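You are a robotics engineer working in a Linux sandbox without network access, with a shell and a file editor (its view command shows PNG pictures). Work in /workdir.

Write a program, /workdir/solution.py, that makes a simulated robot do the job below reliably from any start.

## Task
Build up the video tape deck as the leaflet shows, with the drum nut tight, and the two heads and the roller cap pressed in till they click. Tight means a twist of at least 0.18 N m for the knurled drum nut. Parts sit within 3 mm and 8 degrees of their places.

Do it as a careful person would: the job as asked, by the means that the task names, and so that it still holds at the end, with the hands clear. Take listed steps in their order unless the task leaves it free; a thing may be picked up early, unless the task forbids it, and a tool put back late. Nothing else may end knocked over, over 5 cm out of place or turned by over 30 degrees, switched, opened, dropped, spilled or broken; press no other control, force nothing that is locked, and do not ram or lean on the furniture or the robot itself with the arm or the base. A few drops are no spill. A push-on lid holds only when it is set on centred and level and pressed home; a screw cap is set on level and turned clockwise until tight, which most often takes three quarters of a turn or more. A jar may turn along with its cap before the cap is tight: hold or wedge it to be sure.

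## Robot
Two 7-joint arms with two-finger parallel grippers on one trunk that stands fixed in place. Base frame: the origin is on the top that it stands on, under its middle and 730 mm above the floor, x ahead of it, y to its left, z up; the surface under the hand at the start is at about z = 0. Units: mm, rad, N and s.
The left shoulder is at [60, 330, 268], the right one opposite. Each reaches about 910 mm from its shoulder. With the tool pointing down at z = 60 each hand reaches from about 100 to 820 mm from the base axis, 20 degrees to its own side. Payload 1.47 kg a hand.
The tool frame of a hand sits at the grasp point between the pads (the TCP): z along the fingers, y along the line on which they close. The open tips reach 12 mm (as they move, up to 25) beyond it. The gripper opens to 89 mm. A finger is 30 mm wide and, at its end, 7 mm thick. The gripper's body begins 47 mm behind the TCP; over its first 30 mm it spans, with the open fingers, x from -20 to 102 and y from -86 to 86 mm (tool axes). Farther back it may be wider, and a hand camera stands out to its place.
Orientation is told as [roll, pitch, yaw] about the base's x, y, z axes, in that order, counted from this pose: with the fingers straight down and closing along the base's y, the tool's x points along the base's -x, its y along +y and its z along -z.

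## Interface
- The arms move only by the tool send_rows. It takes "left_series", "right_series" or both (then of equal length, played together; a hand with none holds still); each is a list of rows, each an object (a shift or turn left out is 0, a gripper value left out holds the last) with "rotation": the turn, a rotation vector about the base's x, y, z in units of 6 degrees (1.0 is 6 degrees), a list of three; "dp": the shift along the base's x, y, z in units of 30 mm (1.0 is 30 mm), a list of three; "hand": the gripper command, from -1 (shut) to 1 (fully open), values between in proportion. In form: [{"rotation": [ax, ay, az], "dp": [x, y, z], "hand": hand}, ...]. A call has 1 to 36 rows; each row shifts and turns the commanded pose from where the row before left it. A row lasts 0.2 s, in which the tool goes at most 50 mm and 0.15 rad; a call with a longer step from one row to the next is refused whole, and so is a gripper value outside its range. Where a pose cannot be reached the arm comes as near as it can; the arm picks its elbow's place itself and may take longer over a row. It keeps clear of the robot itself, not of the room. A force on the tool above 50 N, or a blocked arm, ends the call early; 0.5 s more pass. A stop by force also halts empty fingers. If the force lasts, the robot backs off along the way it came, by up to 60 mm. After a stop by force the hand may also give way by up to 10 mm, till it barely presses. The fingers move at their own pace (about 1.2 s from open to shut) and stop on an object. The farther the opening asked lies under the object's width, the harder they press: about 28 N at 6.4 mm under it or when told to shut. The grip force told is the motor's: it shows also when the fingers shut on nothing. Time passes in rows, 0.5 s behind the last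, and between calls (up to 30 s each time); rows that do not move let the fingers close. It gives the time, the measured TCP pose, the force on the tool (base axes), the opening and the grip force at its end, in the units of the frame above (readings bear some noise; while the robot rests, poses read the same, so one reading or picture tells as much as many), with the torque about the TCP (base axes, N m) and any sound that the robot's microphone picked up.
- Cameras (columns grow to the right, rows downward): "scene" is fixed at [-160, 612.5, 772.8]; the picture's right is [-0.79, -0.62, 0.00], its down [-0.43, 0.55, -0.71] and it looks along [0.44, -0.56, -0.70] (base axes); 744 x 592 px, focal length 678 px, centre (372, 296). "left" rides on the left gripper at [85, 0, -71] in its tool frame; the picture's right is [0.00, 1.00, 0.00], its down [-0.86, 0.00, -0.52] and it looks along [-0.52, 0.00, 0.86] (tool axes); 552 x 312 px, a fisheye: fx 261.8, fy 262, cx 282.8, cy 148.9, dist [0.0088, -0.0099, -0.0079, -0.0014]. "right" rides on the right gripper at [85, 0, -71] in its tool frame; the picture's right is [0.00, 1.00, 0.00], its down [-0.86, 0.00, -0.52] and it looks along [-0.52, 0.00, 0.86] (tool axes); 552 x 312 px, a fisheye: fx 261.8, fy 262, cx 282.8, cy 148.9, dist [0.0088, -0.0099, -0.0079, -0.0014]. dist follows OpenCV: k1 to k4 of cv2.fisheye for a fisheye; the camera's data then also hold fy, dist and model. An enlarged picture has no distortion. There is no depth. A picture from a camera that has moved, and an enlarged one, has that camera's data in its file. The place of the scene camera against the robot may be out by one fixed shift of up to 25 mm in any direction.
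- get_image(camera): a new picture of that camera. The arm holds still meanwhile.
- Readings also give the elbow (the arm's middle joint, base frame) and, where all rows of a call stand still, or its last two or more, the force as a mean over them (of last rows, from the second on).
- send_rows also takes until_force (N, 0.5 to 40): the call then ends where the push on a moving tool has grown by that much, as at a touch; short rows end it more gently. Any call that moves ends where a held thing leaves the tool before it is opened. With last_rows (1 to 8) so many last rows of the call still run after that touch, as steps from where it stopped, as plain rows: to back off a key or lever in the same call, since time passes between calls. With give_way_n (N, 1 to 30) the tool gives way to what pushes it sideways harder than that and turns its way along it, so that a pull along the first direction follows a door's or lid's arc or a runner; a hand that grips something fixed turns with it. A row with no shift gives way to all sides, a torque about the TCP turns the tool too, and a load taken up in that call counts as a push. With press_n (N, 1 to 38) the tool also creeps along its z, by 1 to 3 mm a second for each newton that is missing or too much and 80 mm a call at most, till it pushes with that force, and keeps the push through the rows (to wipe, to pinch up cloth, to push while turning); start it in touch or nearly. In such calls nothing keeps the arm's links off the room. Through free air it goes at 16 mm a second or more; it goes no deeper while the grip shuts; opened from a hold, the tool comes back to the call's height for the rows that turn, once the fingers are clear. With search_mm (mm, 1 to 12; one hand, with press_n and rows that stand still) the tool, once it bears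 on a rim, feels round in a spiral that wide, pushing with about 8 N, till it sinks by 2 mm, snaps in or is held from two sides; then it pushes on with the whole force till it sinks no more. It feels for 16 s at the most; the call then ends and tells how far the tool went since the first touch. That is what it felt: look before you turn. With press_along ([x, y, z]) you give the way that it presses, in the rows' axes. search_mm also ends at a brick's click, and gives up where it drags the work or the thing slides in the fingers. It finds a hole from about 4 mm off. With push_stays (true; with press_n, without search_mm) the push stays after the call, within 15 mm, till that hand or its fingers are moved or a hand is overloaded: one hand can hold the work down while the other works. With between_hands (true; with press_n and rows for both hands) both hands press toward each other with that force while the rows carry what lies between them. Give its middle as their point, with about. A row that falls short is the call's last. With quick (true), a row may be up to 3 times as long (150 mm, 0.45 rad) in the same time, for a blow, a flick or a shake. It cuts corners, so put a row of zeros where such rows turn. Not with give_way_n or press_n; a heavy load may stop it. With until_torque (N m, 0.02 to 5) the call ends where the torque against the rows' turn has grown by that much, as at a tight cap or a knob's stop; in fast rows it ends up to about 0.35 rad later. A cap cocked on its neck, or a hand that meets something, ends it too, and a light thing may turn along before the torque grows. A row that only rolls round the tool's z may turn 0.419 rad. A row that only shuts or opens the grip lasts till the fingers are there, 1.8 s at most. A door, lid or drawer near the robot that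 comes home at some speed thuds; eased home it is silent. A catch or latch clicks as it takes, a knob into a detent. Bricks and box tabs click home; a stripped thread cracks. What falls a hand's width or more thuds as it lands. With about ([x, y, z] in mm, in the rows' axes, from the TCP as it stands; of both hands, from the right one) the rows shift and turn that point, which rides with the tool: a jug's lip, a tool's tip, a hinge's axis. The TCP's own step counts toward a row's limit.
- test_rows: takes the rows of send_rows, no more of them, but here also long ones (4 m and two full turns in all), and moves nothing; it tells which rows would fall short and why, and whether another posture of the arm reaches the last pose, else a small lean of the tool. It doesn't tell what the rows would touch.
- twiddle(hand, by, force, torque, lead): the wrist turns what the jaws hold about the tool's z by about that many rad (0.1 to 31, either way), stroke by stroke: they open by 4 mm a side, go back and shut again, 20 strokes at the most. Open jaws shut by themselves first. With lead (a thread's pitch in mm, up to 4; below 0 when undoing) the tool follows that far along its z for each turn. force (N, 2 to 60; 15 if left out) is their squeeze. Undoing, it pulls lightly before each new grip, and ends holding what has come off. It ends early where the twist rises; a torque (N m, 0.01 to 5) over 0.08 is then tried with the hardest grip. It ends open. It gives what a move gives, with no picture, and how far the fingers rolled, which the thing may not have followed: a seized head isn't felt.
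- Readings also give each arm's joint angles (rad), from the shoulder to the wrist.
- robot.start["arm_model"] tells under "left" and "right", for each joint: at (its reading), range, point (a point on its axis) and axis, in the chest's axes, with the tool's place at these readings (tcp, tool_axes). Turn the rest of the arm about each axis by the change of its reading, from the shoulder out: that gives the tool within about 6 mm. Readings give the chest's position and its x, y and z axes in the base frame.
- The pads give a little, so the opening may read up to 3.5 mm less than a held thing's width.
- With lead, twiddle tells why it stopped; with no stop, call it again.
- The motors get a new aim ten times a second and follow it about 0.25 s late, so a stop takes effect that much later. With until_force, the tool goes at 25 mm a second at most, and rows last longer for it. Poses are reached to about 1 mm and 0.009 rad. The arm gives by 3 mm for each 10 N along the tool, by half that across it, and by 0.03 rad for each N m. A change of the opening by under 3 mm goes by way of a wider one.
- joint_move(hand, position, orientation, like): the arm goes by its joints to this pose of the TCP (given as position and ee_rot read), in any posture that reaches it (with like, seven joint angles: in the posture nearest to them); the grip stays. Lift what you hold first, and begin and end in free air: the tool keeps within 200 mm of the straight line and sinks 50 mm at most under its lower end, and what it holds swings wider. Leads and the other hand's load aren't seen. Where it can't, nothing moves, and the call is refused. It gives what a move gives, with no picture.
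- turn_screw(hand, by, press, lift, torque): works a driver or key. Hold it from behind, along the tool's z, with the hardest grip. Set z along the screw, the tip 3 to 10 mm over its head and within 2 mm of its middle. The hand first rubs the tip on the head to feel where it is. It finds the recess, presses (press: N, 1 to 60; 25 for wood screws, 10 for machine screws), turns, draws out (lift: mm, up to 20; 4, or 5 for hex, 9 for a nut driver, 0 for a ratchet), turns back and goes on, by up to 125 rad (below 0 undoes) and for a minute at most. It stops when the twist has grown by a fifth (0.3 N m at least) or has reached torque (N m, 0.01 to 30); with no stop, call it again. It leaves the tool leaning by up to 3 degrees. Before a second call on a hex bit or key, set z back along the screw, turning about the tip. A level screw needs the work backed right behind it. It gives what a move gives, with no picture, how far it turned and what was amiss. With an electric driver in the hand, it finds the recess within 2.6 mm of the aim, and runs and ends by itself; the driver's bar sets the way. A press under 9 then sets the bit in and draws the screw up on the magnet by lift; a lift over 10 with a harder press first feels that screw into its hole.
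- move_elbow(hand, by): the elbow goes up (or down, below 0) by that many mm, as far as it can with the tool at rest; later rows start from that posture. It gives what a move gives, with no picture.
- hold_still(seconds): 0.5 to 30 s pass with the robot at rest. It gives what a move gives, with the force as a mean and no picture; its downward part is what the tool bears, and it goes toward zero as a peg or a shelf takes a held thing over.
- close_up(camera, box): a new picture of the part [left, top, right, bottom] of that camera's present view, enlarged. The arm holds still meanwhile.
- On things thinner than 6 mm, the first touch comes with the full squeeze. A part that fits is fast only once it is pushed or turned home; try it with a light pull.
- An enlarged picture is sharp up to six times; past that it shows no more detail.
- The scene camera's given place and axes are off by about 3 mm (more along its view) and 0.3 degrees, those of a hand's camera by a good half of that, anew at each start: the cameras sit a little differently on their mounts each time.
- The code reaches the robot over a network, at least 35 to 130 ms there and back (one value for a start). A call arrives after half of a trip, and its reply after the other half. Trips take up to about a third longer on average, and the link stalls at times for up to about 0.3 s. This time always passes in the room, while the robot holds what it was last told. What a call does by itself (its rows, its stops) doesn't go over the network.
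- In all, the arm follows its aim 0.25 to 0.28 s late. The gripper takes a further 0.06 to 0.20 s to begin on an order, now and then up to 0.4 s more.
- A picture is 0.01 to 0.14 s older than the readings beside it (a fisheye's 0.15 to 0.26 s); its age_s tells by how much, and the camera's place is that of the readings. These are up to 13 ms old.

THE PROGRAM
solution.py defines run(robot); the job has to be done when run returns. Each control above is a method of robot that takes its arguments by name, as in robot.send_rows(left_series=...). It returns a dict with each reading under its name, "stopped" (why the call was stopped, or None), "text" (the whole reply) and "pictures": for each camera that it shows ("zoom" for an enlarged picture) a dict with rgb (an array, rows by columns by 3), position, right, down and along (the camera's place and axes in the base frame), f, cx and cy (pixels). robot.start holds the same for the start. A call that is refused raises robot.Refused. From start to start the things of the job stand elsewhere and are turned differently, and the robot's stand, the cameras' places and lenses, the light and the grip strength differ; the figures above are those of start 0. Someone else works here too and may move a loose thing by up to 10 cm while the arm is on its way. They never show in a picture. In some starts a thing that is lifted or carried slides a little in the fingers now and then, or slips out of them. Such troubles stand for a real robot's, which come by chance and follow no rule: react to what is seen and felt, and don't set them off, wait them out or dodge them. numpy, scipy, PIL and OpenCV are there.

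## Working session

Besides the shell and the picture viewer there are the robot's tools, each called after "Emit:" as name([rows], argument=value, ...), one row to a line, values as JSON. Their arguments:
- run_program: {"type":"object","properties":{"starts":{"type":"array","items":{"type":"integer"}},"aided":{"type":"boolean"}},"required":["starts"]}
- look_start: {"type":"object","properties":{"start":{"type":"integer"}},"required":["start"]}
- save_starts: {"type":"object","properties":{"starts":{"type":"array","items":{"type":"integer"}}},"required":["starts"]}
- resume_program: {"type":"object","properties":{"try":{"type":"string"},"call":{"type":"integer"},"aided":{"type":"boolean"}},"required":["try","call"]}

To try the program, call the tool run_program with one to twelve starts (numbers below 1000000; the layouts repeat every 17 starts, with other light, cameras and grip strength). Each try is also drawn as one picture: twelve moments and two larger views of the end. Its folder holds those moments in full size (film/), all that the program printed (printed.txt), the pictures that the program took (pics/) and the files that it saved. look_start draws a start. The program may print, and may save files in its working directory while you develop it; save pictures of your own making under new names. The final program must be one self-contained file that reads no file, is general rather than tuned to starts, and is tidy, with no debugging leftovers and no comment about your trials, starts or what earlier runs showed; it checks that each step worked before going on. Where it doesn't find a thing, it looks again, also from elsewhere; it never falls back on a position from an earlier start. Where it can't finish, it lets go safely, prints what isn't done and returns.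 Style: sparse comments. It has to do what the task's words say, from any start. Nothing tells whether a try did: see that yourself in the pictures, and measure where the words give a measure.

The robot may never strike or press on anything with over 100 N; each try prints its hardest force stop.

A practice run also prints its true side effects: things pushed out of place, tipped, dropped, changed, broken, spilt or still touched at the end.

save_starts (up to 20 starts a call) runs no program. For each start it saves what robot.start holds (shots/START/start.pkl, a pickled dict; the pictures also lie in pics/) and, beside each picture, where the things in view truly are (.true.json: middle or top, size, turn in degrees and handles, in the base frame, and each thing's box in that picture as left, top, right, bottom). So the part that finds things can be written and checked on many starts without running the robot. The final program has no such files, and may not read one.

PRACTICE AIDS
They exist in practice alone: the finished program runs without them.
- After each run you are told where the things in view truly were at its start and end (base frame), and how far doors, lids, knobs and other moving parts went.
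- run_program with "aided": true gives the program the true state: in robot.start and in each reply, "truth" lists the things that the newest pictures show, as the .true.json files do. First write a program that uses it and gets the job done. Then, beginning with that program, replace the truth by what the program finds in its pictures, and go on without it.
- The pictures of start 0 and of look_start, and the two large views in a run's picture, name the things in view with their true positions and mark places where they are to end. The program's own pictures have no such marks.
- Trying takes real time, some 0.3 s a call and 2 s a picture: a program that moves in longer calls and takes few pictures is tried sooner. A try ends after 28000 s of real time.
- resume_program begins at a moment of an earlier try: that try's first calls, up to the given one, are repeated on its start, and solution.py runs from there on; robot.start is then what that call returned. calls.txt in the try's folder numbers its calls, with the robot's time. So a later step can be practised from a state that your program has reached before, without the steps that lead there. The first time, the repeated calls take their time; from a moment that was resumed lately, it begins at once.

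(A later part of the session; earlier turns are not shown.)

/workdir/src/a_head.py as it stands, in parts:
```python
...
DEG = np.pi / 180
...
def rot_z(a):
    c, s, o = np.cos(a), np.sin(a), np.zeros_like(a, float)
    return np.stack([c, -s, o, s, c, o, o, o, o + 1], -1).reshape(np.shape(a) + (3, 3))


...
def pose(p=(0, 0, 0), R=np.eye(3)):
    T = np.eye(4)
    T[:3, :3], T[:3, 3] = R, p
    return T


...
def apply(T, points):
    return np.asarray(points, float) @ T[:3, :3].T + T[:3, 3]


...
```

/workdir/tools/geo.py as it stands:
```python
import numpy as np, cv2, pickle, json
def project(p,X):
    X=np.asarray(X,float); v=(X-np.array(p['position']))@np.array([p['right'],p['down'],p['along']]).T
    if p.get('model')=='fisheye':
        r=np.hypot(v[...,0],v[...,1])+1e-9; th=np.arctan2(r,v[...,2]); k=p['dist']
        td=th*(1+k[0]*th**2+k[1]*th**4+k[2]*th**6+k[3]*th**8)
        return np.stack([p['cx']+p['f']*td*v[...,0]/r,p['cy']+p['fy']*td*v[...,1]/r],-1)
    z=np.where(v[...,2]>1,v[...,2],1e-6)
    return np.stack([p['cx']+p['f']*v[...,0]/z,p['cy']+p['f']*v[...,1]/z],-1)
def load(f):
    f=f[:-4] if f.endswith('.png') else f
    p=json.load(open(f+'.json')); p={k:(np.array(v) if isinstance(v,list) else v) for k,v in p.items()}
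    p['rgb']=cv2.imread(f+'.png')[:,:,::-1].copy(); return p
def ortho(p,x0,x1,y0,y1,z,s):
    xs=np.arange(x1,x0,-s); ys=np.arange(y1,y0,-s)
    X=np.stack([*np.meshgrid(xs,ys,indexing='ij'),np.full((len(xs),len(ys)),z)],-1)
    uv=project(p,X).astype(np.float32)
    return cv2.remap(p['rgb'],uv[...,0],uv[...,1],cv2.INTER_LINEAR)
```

View /workdir/out/m2.png

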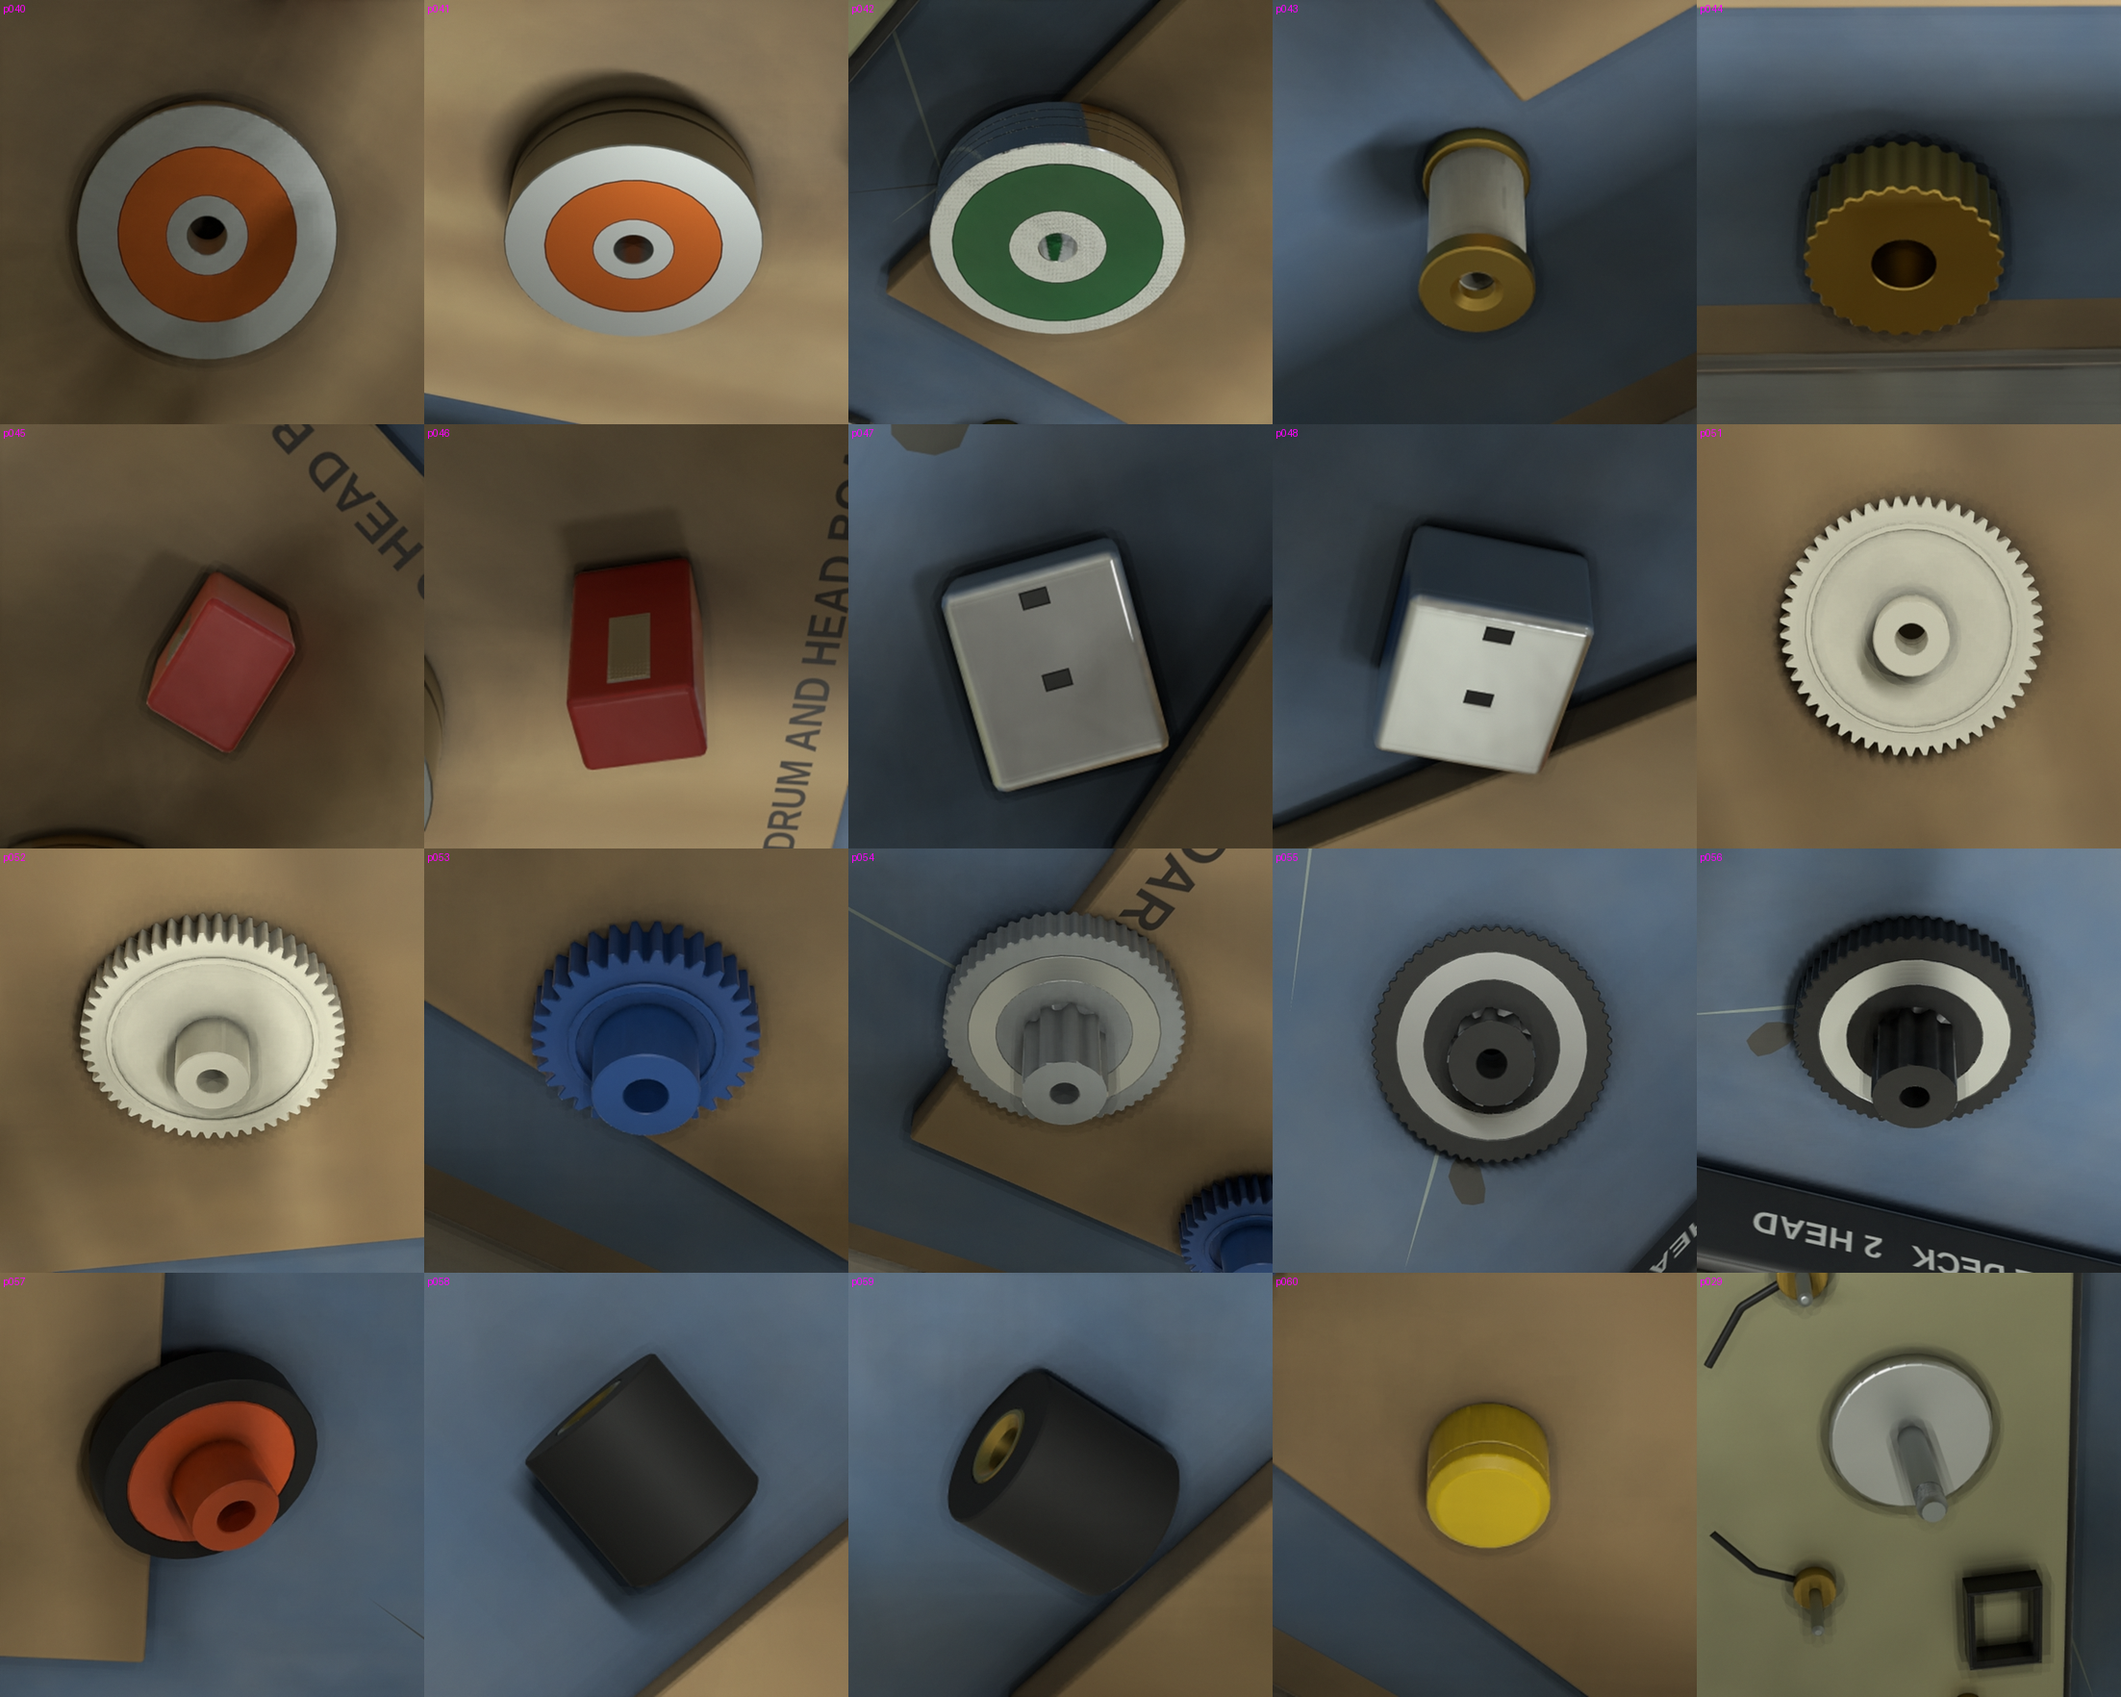

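```bash
cd /workdir; grep -c refused runs/006_start12/printed.txt; cat > /tmp/a.py <<'E'
import sys; sys.path.insert(0,'tools')
from geo import *
exec(open('src/a_head.py').read())
Td=pose([380,11,0],rot_z(-92*DEG))
def rect(p,z,s=.25):
    xs=np.arange(-145,145,s); ys=np.arange(110,-110,-s); X,Y=np.meshgrid(xs,ys)
    uv=project(p,apply(Td,np.stack([X,Y,0*X+z],-1))).astype(np.float32)-.5
    return cv2.remap(p['rgb'],uv[...,0],uv[...,1],cv2.INTER_LINEAR)
P=[load(f'runs/006_start12/p{n:03d}') for n in (1,9,17,25,33)]
for z in range(18,38,2):
    G=np.array([cv2.GaussianBlur(rect(p,z,1).astype(np.float32).mean(-1),(0,0),1) for p in P]); G=np.array([g-cv2.GaussianBlur(g,(0,0),4) for g in G]); print(z,round(float((G.mean(0)**2).mean()),1),end='; ')
im=rect(P[0],24)
for n in range(2,8):
    r=rect(load(f'runs/006_start12/p{n:03d}'),24); m=cv2.erode((r.sum(-1)>0).astype(np.uint8),np.ones((5,5)))>0; im[m]=r[m]
for x in range(-140,141,20): cv2.line(im,((x+145)*4,0),((x+145)*4,900),(255,0,0) if x%100==0 else (130,130,255),1)
for y in range(-100,101,20): cv2.line(im,(0,(110-y)*4),(1200,(110-y)*4),(255,0,0) if y%100==0 else (130,130,255),1)
cv2.imwrite('out/m.png',im[:,:,::-1])
E
python3 /tmp/a.py
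```

```text
0
18 25.9; 20 25.8; 22 25.5; 24 24.7; 26 24.5; 28 26.1; 30 29.1; 32 34.0; 34 41.5; 36 49.9; 
```

View /workdir/out/m.png

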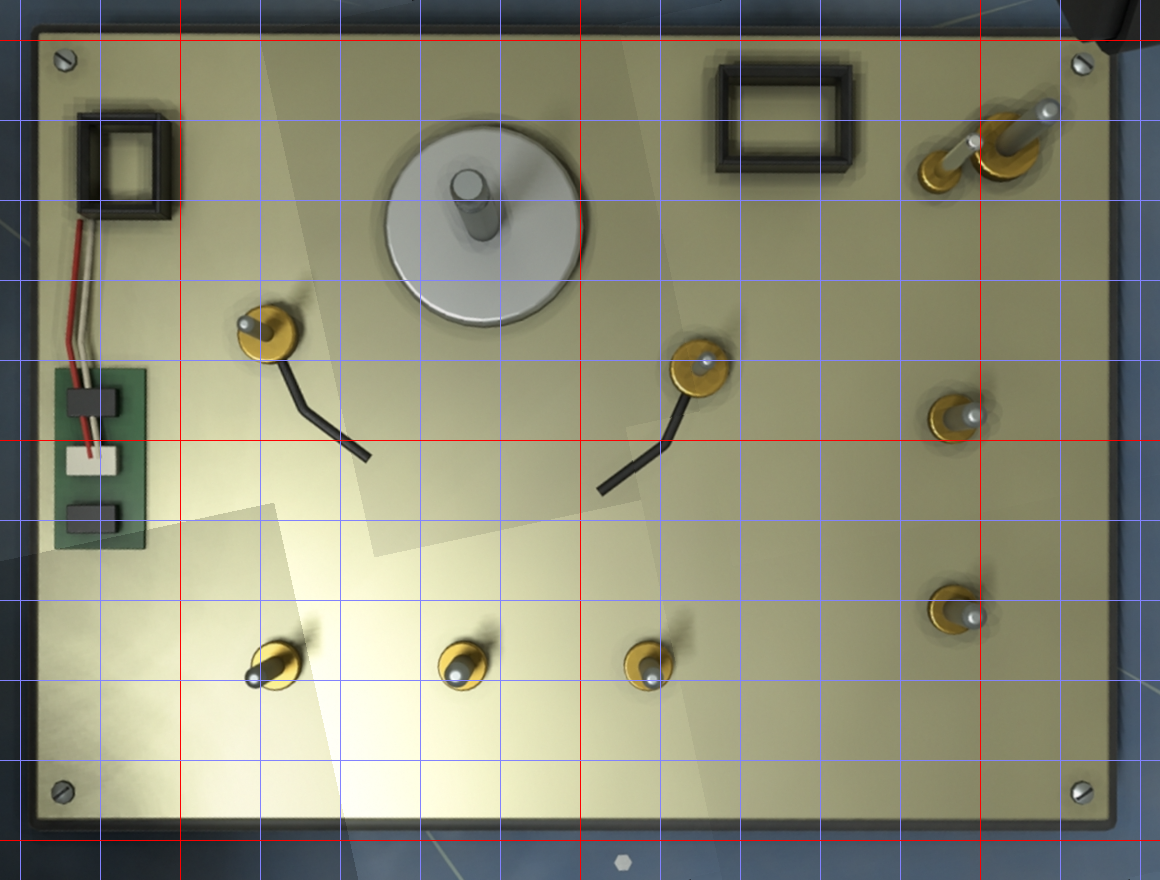

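```bash
cd /workdir; ls; ls src tools runs out; wc -l src/* tools/*; cat src/a_head.py
```

```text
out
pics
runs
shots
solution.py
src
start0
tools
out:
leaflet.png
m.png
m2.png
scenes0.png
scenes1.png
scenes2.png

runs:
002_start11
003_start11
004_start11
005_start4
006_start12

src:
a_head.py
base0.py
d_arm.py
dev_explore.py
kin0.py

tools:
armov.py
caps.py
geo.py
mont.py
tab.py
   76 src/a_head.py
   27 src/base0.py
  230 src/d_arm.py
   51 src/dev_explore.py
   71 src/kin0.py
   33 tools/armov.py
   39 tools/caps.py
   18 tools/geo.py
   10 tools/mont.py
   10 tools/tab.py
  565 total
"""Builds up the video tape deck as its leaflet shows. Lengths in mm, angles in rad."""
import cv2
import numpy as np
from scipy import ndimage
from scipy.spatial.transform import Rotation

UP = np.array([0., 0., 1.])
DOWN = np.diag([-1., 1., -1.])
DEG = np.pi / 180


class Trouble(Exception):
    """A step did not work out."""


def unit(v):
    v = np.asarray(v, float)
    return v / (np.linalg.norm(v, axis=-1, keepdims=True) + 1e-12)


def wrap(a):
    return (a + np.pi) % (2 * np.pi) - np.pi


def rot_y(a):
    c, s, o = np.cos(a), np.sin(a), np.zeros_like(a, float)
    return np.stack([c, o, s, o, o + 1, o, -s, o, c], -1).reshape(np.shape(a) + (3, 3))


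def rot_z(a):
    c, s, o = np.cos(a), np.sin(a), np.zeros_like(a, float)
    return np.stack([c, -s, o, s, c, o, o, o, o + 1], -1).reshape(np.shape(a) + (3, 3))


def turn(vector):
    return Rotation.from_rotvec(vector).as_matrix()


def turn_vector(R):
    return Rotation.from_matrix(R).as_rotvec()


def align(a, b):
    """The least turn that takes direction a to direction b."""
    axis = np.cross(a, b)
    if np.linalg.norm(axis) < 1e-6:
        axis = np.cross(a, [.6, .8, .01]) * 1e-9
    return turn(axis / np.linalg.norm(axis) * np.arctan2(np.linalg.norm(axis), np.dot(a, b)))


def pose(p=(0, 0, 0), R=np.eye(3)):
    T = np.eye(4)
    T[:3, :3], T[:3, 3] = R, p
    return T


def inverse(T):
    return pose(-T[:3, :3].T @ T[:3, 3], T[:3, :3].T)


def apply(T, points):
    return np.asarray(points, float) @ T[:3, :3].T + T[:3, 3]


def shifted(T, by):
    return pose(T[:3, 3] + by, T[:3, :3])


def heading(T):
    return np.arctan2(T[1, 0], T[0, 0])


def lean(T):
    return np.arccos(np.clip(T[2, 2], -1, 1))
```

```bash
cd /workdir; cat src/d_arm.py; cat src/dev_explore.py; cat tools/geo.py tools/mont.py
```

```text
# ---------------------------------------------------------------- the arms' geometry

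UPPER, FORE, WRIST = np.array([52.5, 0, 293]), np.array([-77.5, 0, 342.5]), np.array([-76, 0, 246.8])
FLIP = np.diag([-1., -1., 1.])
CAMERA_ON_TOOL = pose([85, 0, -71], np.array([[0, -.856, -.517], [1, 0, 0], [0, -.517, .856]]))
LINKS = [  # link, two ends and radius of each capsule of the right arm; the left is its mirror image
    (0, (0, 0, -220), (0, 0, -100), 52), (0, (0, -20, -50), (0, -25, 0), 50), (0, (0, 10, 0), (0, 40, 0), 52),
    (1, (0, 85, 0), (0, 85, 100), 50), (1, (0, 40, 120), (0, 0, 135), 50),
    (2, (0, 0, 180), (30, 0, 260), 48), (2, (52, 20, 293), (52, -45, 293), 48),
    (3, (0, -87, 0), (-70, -85, 60), 48), (3, (-77, -40, 70), (-77, 0, 75), 48), (3, (-77, 0, 110), (-77, 0, 185), 47),
    (4, (0, -25, -130), (0, -62, -85), 34), (4, (0, -62, -55), (0, -55, 0), 39),
    (5, (0, -20, 0), (0, 18, 0), 42), (5, (-35, 10, -12), (-76, 0, -36), 41), (5, (-76, 0, 0), (-76, 0, 70), 40)]


def balls_along(a, b, radius, gap):
    a, b = np.array(a, float), np.array(b, float)
    centres = np.linspace(a, b, int(np.ceil(np.linalg.norm(b - a) / gap)) + 1)
    return np.c_[centres, np.full(len(centres), radius)]


def tip_reach(width):
    """How far the fingertips reach beyond the TCP at this opening."""
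    return np.interp(width, [0, 20, 40, 60, 75, 89], [25, 25, 23.5, 20.5, 17, 12])


def hand_balls(width):
    """Balls (x, y, z, radius in tool axes) that cover the hand at this opening."""
    tip, half = tip_reach(width), width / 2
    balls = [balls_along((0, 0, -165), (0, 0, -140), 41, 25), balls_along((0, -16, -115), (0, 16, -115), 35, 32),
             balls_along((0, -24, -88), (0, 24, -88), 30, 24), balls_along((0, -30, -66), (0, 30, -66), 24, 20),
             balls_along((70, 0, -88), (40, 0, -120), 13, 16), [[87, 0, -72, 25]]]
    for s in (-1, 1):
        balls.append(balls_along((-12, s * (half + 3.5), tip - 3), (12, s * (half + 3.5), tip - 3), 4, 6))
        for z in (14, 26, 38):
            balls.append(balls_along((-9, s * (half + 7), tip - z), (9, s * (half + 7), tip - z), 7.5, 9))
        balls.append(balls_along((0, s * (half + 10), tip - 55), (0, s * (half + 25), tip - 77), 19, 28))
        balls.append([[0, s * (half + 13), tip - 92, 17]])
    return np.vstack(balls)


class Solids:
    """Boxes and upright cylinders that the arms have to keep clear of."""

    def __init__(self, boxes=(), cylinders=()):
        self.boxes, self.cylinders = list(boxes), list(cylinders)

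    def __add__(self, other):
        return Solids(self.boxes + other.boxes, self.cylinders + other.cylinders)

    def add_box(self, low, high, T=np.eye(4)):
        low, high = np.array(low, float), np.array(high, float)
        self.boxes.append((inverse(T @ pose((low + high) / 2)), (high - low) / 2))

    def add_cylinder(self, x, y, radius, top):
        self.cylinders.append((x, y, radius, top))

    def distance(self, points):
        flat = points.reshape(-1, 3)
        best = np.full(len(flat), 200.)
        for T, half in self.boxes:
            d = abs(apply(T, flat)) - half
            outside = np.maximum(d, 0)
            inside = np.minimum(np.maximum(np.maximum(d[:, 0], d[:, 1]), d[:, 2]), 0)
            best = np.minimum(best, np.sqrt(np.einsum('ij,ij->i', outside, outside)) + inside)
        if self.cylinders:
            low = flat[:, 2] < max(c[3] for c in self.cylinders) + 90
            near, gap = flat[low], best[low]
            for x, y, radius, top in self.cylinders:
                a, b = np.hypot(near[:, 0] - x, near[:, 1] - y) - radius, near[:, 2] - top
                gap = np.minimum(gap, np.where((a > 0) & (b > 0), np.hypot(a, b), np.maximum(a, b)))
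            best[low] = gap
        return best.reshape(points.shape[:-1])


class Arm:
    """Kinematics and shape of one arm."""

    def __init__(self, side, start):
        model = start['arm_model'][side]
        self.side = side
        self.shoulder = np.array(model['point'][0]) + start['chest position']
        self.mirror = round(model['axis'][0][2])
        self.sign = np.array([self.mirror, 1.] * 4)[:7]
        self.low, self.high = np.array(model['range']).T
        self.links = [np.vstack([balls_along(a, b, r, 42) for k, a, b, r in LINKS if k == link])
                      * [1, self.mirror, 1, 1] for link in range(6)]

    def frames(self, q):
        q = np.atleast_2d(q) * self.sign
        R = [rot_z(q[:, 0])]
        for j in range(1, 7):
            R.append(R[-1] @ (rot_y if j % 2 else rot_z)(q[:, j]))
        R[6] = R[6] @ FLIP
        shoulder = np.tile(self.shoulder, (len(q), 1))
        elbow = shoulder + R[2] @ UPPER
        wrist = elbow + R[3] @ FORE
        return R, [shoulder, shoulder, shoulder, elbow, wrist, wrist, wrist + R[5] @ WRIST]

    def tool(self, q):
        R, t = self.frames(q)
        return pose(t[6][0], R[6][0])

    def postures(self, poses, steps=72):
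        """All postures that reach these tool poses, sampled over the last joint, and which pose each is for."""
        poses = np.asarray(poses)
        index = np.repeat(np.arange(len(poses)), steps)
        q7 = np.tile(np.linspace(-2.85, 2.85, steps), len(poses))
        R6 = (poses[:, :3, :3] @ FLIP)[index] @ rot_z(-q7)
        d = poses[index, :3, 3] - R6 @ WRIST - self.shoulder
        a, b = np.linalg.norm(UPPER), np.linalg.norm(FORE)
        bend = ((d * d).sum(1) - a * a - b * b) / (2 * a * b)
        q4 = np.arctan2(UPPER[0], UPPER[2]) - np.arctan2(FORE[0], FORE[2]) + np.arccos(bend.clip(-1, 1))
        v4, v6 = rot_y(-q4) @ UPPER + FORE, np.einsum('nji,nj->ni', R6, d)
        k = v4[:, 2] / np.hypot(v6[:, 0], v6[:, 2])
        ok = (abs(bend) < .99) & (abs(k) < 1)
        index, q4, q7, R6, v4, v6, k = (v[ok] for v in (index, q4, q7, R6, v4, v6, k))
        found, owner = [], []
        for s6 in (1, -1):
            q6 = wrap(s6 * np.arccos(k) - np.arctan2(v6[:, 0], v6[:, 2]))
            u = np.einsum('nij,nj->ni', rot_y(q6), v6)
            q5 = wrap(np.arctan2(0, v4[:, 0]) - np.arctan2(u[:, 1], u[:, 0]))
            M = R6 @ rot_y(-q6) @ rot_z(-q5) @ rot_y(-q4)
            for s in (1, -1):
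                q = np.stack([np.arctan2(s * M[:, 1, 2], s * M[:, 0, 2]), s * np.arccos(M[:, 2, 2].clip(-1, 1)),
                              np.arctan2(s * M[:, 2, 1], -s * M[:, 2, 0]), q4, q5, q6, q7], 1) * self.sign
                keep = self.room_to_limits(q) > .12
                found.append(q[keep])
                owner.append(index[keep])
        return np.concatenate(found), np.concatenate(owner)

    def room_to_limits(self, q):
        return np.minimum(q - self.low, self.high - q).min(-1)

    def follow(self, q, goals, steps=8):
        """The postures along straight tool moves from q to goals, as the robot's least-motion rule gives them."""
        q, goals = np.array(q, ndmin=2), np.array(goals, ndmin=3)
        R, t = self.frames(q)
        p0, R0 = t[6], R[6]
        twist = turn_vector(goals[:, :3, :3] @ R0.transpose(0, 2, 1))
        trail = []
        for share in np.r_[1:steps + 1, steps] / steps:
            aim = turn(twist * share) @ R0
            error = np.c_[(p0 + (goals[:, :3, 3] - p0) * share - t[6]) / 1000, turn_vector(aim @ R[6].transpose(0, 2, 1))]
            axes = np.stack([R[j][:, :, 1 if j % 2 else 2] * self.sign[j] for j in range(7)], 1)
            J = np.concatenate([np.cross(axes, t[6][:, None] - np.stack(t, 1)) / 1000, axes], 2)
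            q = q + (J @ np.linalg.solve(J.transpose(0, 2, 1) @ J + 1e-5 * np.eye(6), error[..., None]))[..., 0]
            R, t = self.frames(q)
            trail.append(q)
        return np.stack(trail, 1), np.linalg.norm(t[6] - goals[:, :3, 3], axis=1)

    def balls(self, q, hand):
        """Centres (posture, ball, 3), radii and link numbers of the balls that cover arm and hand."""
        R, t = self.frames(q)
        shapes = self.links + [hand]
        centres = [s[:, :3] @ R[j].transpose(0, 2, 1) + t[j][:, None] for j, s in enumerate(shapes)]
        return (np.concatenate(centres, 1), np.concatenate([s[:, 3] for s in shapes]),
                np.repeat(np.arange(7), [len(s) for s in shapes]))


def ball_gap(a, ra, b, rb):
    """Least gap, for each posture, between two sets of balls."""
    square = (a * a).sum(-1)[..., :, None] + (b * b).sum(-1)[..., None, :] - 2 * a @ np.swapaxes(b, -1, -2)
    return (np.sqrt(np.maximum(square, 0)) - ra[:, None] - rb).min((-1, -2))


class Space:
    """Where one arm, with its hand and load, may go among the solids and the other arm."""

    def __init__(self, arm, hand, solids, other):
        self.arm, self.hand, self.solids, self.other = arm, hand, solids, other

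    def clearance(self, q, with_fingers=True):
        shape = np.shape(q)[:-1]
        q = np.reshape(q, (-1, 7))
        if not len(q):
            return np.zeros(shape)
        c, r, link = self.arm.balls(q, self.hand if with_fingers else self.hand[self.hand[:, 3] > 12])
        moving = link > 0
        gap = (self.solids.distance(c[:, moving]) - r[moving] - np.where(link[moving] < 6, 6, 0)).min(1)
        bulky = (r > 12) | (np.arange(len(r)) % 4 == 0)
        gap = np.minimum(gap, ball_gap(c[:, moving & bulky], r[moving & bulky], *self.other) - 25)
        for first, second, slack in ((link < 2, link > 3, 8), (link < 4, link == 6, 8), (link < 1, link == 3, 0),
                                     (link == 4, (link == 6) & (r < 35), 0)):
            gap = np.minimum(gap, ball_gap(c[:, first], r[first], c[:, second & bulky], r[second & bulky]) - slack)
        return gap.reshape(shape)

    def passable(self, a, b, margin):
        """Whether the straight joint move from a to b is clear and keeps near the tool's straight line."""
        q = np.linspace(a, b, int(abs(b - a).max() / .06) + 3)
        tcp = self.arm.frames(q)[1][6]
        share = ((tcp - tcp[0]) @ unit(tcp[-1] - tcp[0])).clip(0, np.linalg.norm(tcp[-1] - tcp[0]))
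        astray = np.linalg.norm(tcp - tcp[0] - share[:, None] * unit(tcp[-1] - tcp[0]), axis=1)
        if astray.max() > 150 or tcp[:, 2].min() < min(tcp[0, 2], tcp[-1, 2]) - 35:
            return False
        if len(q) > 12 and self.clearance(q[3:-3:5]).min() < min(margin, 0):
            return False
        gap = self.clearance(q)
        way = np.linspace(0, abs(b - a).max(), len(q))
        needed = np.minimum(margin, np.minimum(gap[0] - 1 + 25 * way, gap[-1] - 1 + 25 * way[::-1]))
        return bool((gap >= needed).all())

    def route(self, start, goal, margin=15, rounds=500):
        """Postures after start, joined by clear joint moves, that end at goal; None if there are none."""
        if self.passable(start, goal, margin):
            return [goal]
        rng = np.random.default_rng(0)
        trees = [[[start]], [[goal]]]
        for attempt in range(rounds):
            mine, theirs = trees[attempt % 2], trees[1 - attempt % 2]
            aim = start + (goal - start) * rng.random() + rng.normal(size=7) * min(.25 + attempt / 150, 1.2)
            branch = min(mine, key=lambda path: np.linalg.norm(path[-1] - aim))
            step = aim - branch[-1]
            q = np.clip(branch[-1] + step * min(1, 1.2 / np.linalg.norm(step)), self.arm.low + .15, self.arm.high - .15)
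            if self.clearance(q) < margin or not self.passable(branch[-1], q, margin):
                continue
            mine.append(branch + [q])
            for far in sorted(theirs, key=lambda path: np.linalg.norm(path[-1] - q))[:3]:
                if self.passable(q, far[-1], margin):
                    path = mine[-1] + far[::-1]
                    return self.shorten(path[::-1] if attempt % 2 else path, margin)
        return None

    def shorten(self, path, margin):
        kept, i = [], 0
        while i < len(path) - 1:
            i = next(j for j in range(len(path) - 1, i, -1) if j == i + 1 or self.passable(path[i], path[j], margin))
            kept.append(path[i])
        return kept


import json
np.set_printoptions(precision=3,suppress=True,linewidth=200)
class Dev:
    def __init__(s,robot,left=480,right=-500):
        s.r=robot; s.last=robot.start; s.arms={h:Arm(h,robot.start) for h in('left','right')}; s.log=[]
        s.S=Solids(); S=s.S
        S.add_box((-2000,-2000,-100),(2000,2000,60)); S.add_box((-2000,-2000,0),(2000,right,2000)); S.add_box((-2000,left,0),(2000,2000,400)); S.add_box((720,-2000,0),(2000,2000,2000))
        S.add_box((-200,-45,0),(90,45,120)); S.add_box((-300,-40,0),(25,40,1200)); S.add_box((510,-270,0),(800,270,120));S.add_box((560,-270,0),(800,270,280))
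        s.n=0
    def q(s,h): return np.array(s.last[h+'_joint angles'])
    def T(s,h): return pose(s.last[h+'_position'],Rotation.from_euler('xyz',s.last[h+'_ee_rot']).as_matrix()@DOWN)
    def space(s,h):
        o='left' if h=='right' else 'right'; c,r,_=s.arms[o].balls(s.q(o),hand_balls(s.last[o+'_width']))
        return Space(s.arms[h],hand_balls(s.last[h+'_width']),s.S,(c[0][r>12],r[r>12]))
    def go(s,h,poses):
        import time; t0=time.time()
        poses=np.array(poses,ndmin=3); A=s.arms[h]; sp=s.space(h); Q,ix=A.postures(poses); cl=sp.clearance(Q)
        cost=np.linalg.norm(Q-s.q(h),axis=1)+np.maximum(40-cl,0)/15; cost[cl<8]=1e9
        for k in np.argsort(cost)[:3]:
            if cost[k]>1e8: break
            path=sp.route(s.q(h),Q[k])
            if path is None: print('no route'); continue
            print('go',h,len(Q),'cl %.0f'%cl[k],'legs',len(path),'t %.1f'%(time.time()-t0),Q[k])
            try:
                for q in path:
                    T=A.tool(q)
                    s.last=s.r.joint_move(hand=h,position=T[:3,3].tolist(),orientation=Rotation.from_matrix(T[:3,:3]@DOWN).as_euler('xyz').tolist(),like=q.tolist())
                    if s.last['stopped']: print('STOP',s.last['stopped']); return False
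                    if abs(s.q(h)-q).max()>.05: print('  differs',s.q(h)-q)
                return True
            except s.r.Refused as e: print('refused',e)
        print('FAILED',h,poses[0][:3,3],len(Q)); return False
    def grip(s,h,w):
        s.last=s.r.send_rows(**{h+'_series':[{'hand':w/89*2-1}]+[{}]*3}); print('width',w,s.last[h+'_width'])
    def shot(s,cam,X,size,tag=''):
        if cam=='scene':
            p=s.r.start['pictures']['scene']; v=np.array([p['right'],p['down'],p['along']])@(X-p['position']); u=np.array([p['cx'],p['cy']])+p['f']*v[:2]/v[2]; h=size/2/v[2]*p['f']
        else:
            v=apply(inverse(s.T(cam)@CAMERA_ON_TOOL),X); r=np.hypot(v[0],v[1]); u=np.array([282.8,148.9])+262*np.arctan2(r,v[2])*v[:2]/r; h=size/2/np.linalg.norm(v)*262
        try: r=s.r.close_up(camera=cam,box=[float(x) for x in (u[0]-h,u[1]-h,u[0]+h,u[1]+h)])
        except s.r.Refused as e: print('zoom refused',u,h,e); return
        s.note(r,cam,tag,[*(u-h),*(u+h)])
    def full(s,cam,tag=''): s.note(s.r.get_image(camera=cam),cam,tag,None)
    def note(s,r,cam,tag,box):
        p=dict(list(r['pictures'].values())[0]); name='p%03d'%s.n; s.n+=1
        cv2.imwrite(name+'.png',p.pop('rgb')[:,:,::-1])
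        p.update(cam=cam,tag=tag,box=box,left=s.T('left'),right_=s.T('right'),lw=s.last['left_width'],rw=s.last['right_width'],truth=r.get('truth'))
        json.dump({k:(v.tolist() if isinstance(v,np.ndarray) else v) for k,v in p.items()},open(name+'.json','w'))
def viewer(X,dist,az,el):
    d=np.array([np.cos(az)*np.cos(el),np.sin(az)*np.cos(el),-np.sin(el)]); right=np.array([-np.sin(az),np.cos(az),0])
    return pose(np.array(X)-dist*d,np.c_[right,np.cross(d,right),d])@inverse(CAMERA_ON_TOOL)
import numpy as np, cv2, pickle, json
def project(p,X):
    X=np.asarray(X,float); v=(X-np.array(p['position']))@np.array([p['right'],p['down'],p['along']]).T
    if p.get('model')=='fisheye':
        r=np.hypot(v[...,0],v[...,1])+1e-9; th=np.arctan2(r,v[...,2]); k=p['dist']
        td=th*(1+k[0]*th**2+k[1]*th**4+k[2]*th**6+k[3]*th**8)
        return np.stack([p['cx']+p['f']*td*v[...,0]/r,p['cy']+p['fy']*td*v[...,1]/r],-1)
    z=np.where(v[...,2]>1,v[...,2],1e-6)
    return np.stack([p['cx']+p['f']*v[...,0]/z,p['cy']+p['f']*v[...,1]/z],-1)
def load(f):
    f=f[:-4] if f.endswith('.png') else f
    p=json.load(open(f+'.json')); p={k:(np.array(v) if isinstance(v,list) else v) for k,v in p.items()}
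    p['rgb']=cv2.imread(f+'.png')[:,:,::-1].copy(); return p
def ortho(p,x0,x1,y0,y1,z,s):
    xs=np.arange(x1,x0,-s); ys=np.arange(y1,y0,-s)
    X=np.stack([*np.meshgrid(xs,ys,indexing='ij'),np.full((len(xs),len(ys)),z)],-1)
    uv=project(p,X).astype(np.float32)
    return cv2.remap(p['rgb'],uv[...,0],uv[...,1],cv2.INTER_LINEAR)
import sys
from PIL import Image, ImageDraw
out=sys.argv[1]; n=int(sys.argv[2]); sc=float(sys.argv[3]); fs=sys.argv[4:]
ims=[Image.open(f).convert('RGB') for f in fs]
w=int(max(i.width for i in ims)*sc); h=int(max(i.height for i in ims)*sc)
W=Image.new('RGB',(w*n,h*((len(ims)+n-1)//n)))
for k,(i,f) in enumerate(zip(ims,fs)):
    i=i.resize((int(i.width*sc),int(i.height*sc)),Image.LANCZOS); ImageDraw.Draw(i).text((3,3),f.split('/')[-1][:-4],fill=(255,0,255))
    W.paste(i,(w*(k%n),h*(k//n)))
W.save(out)
```

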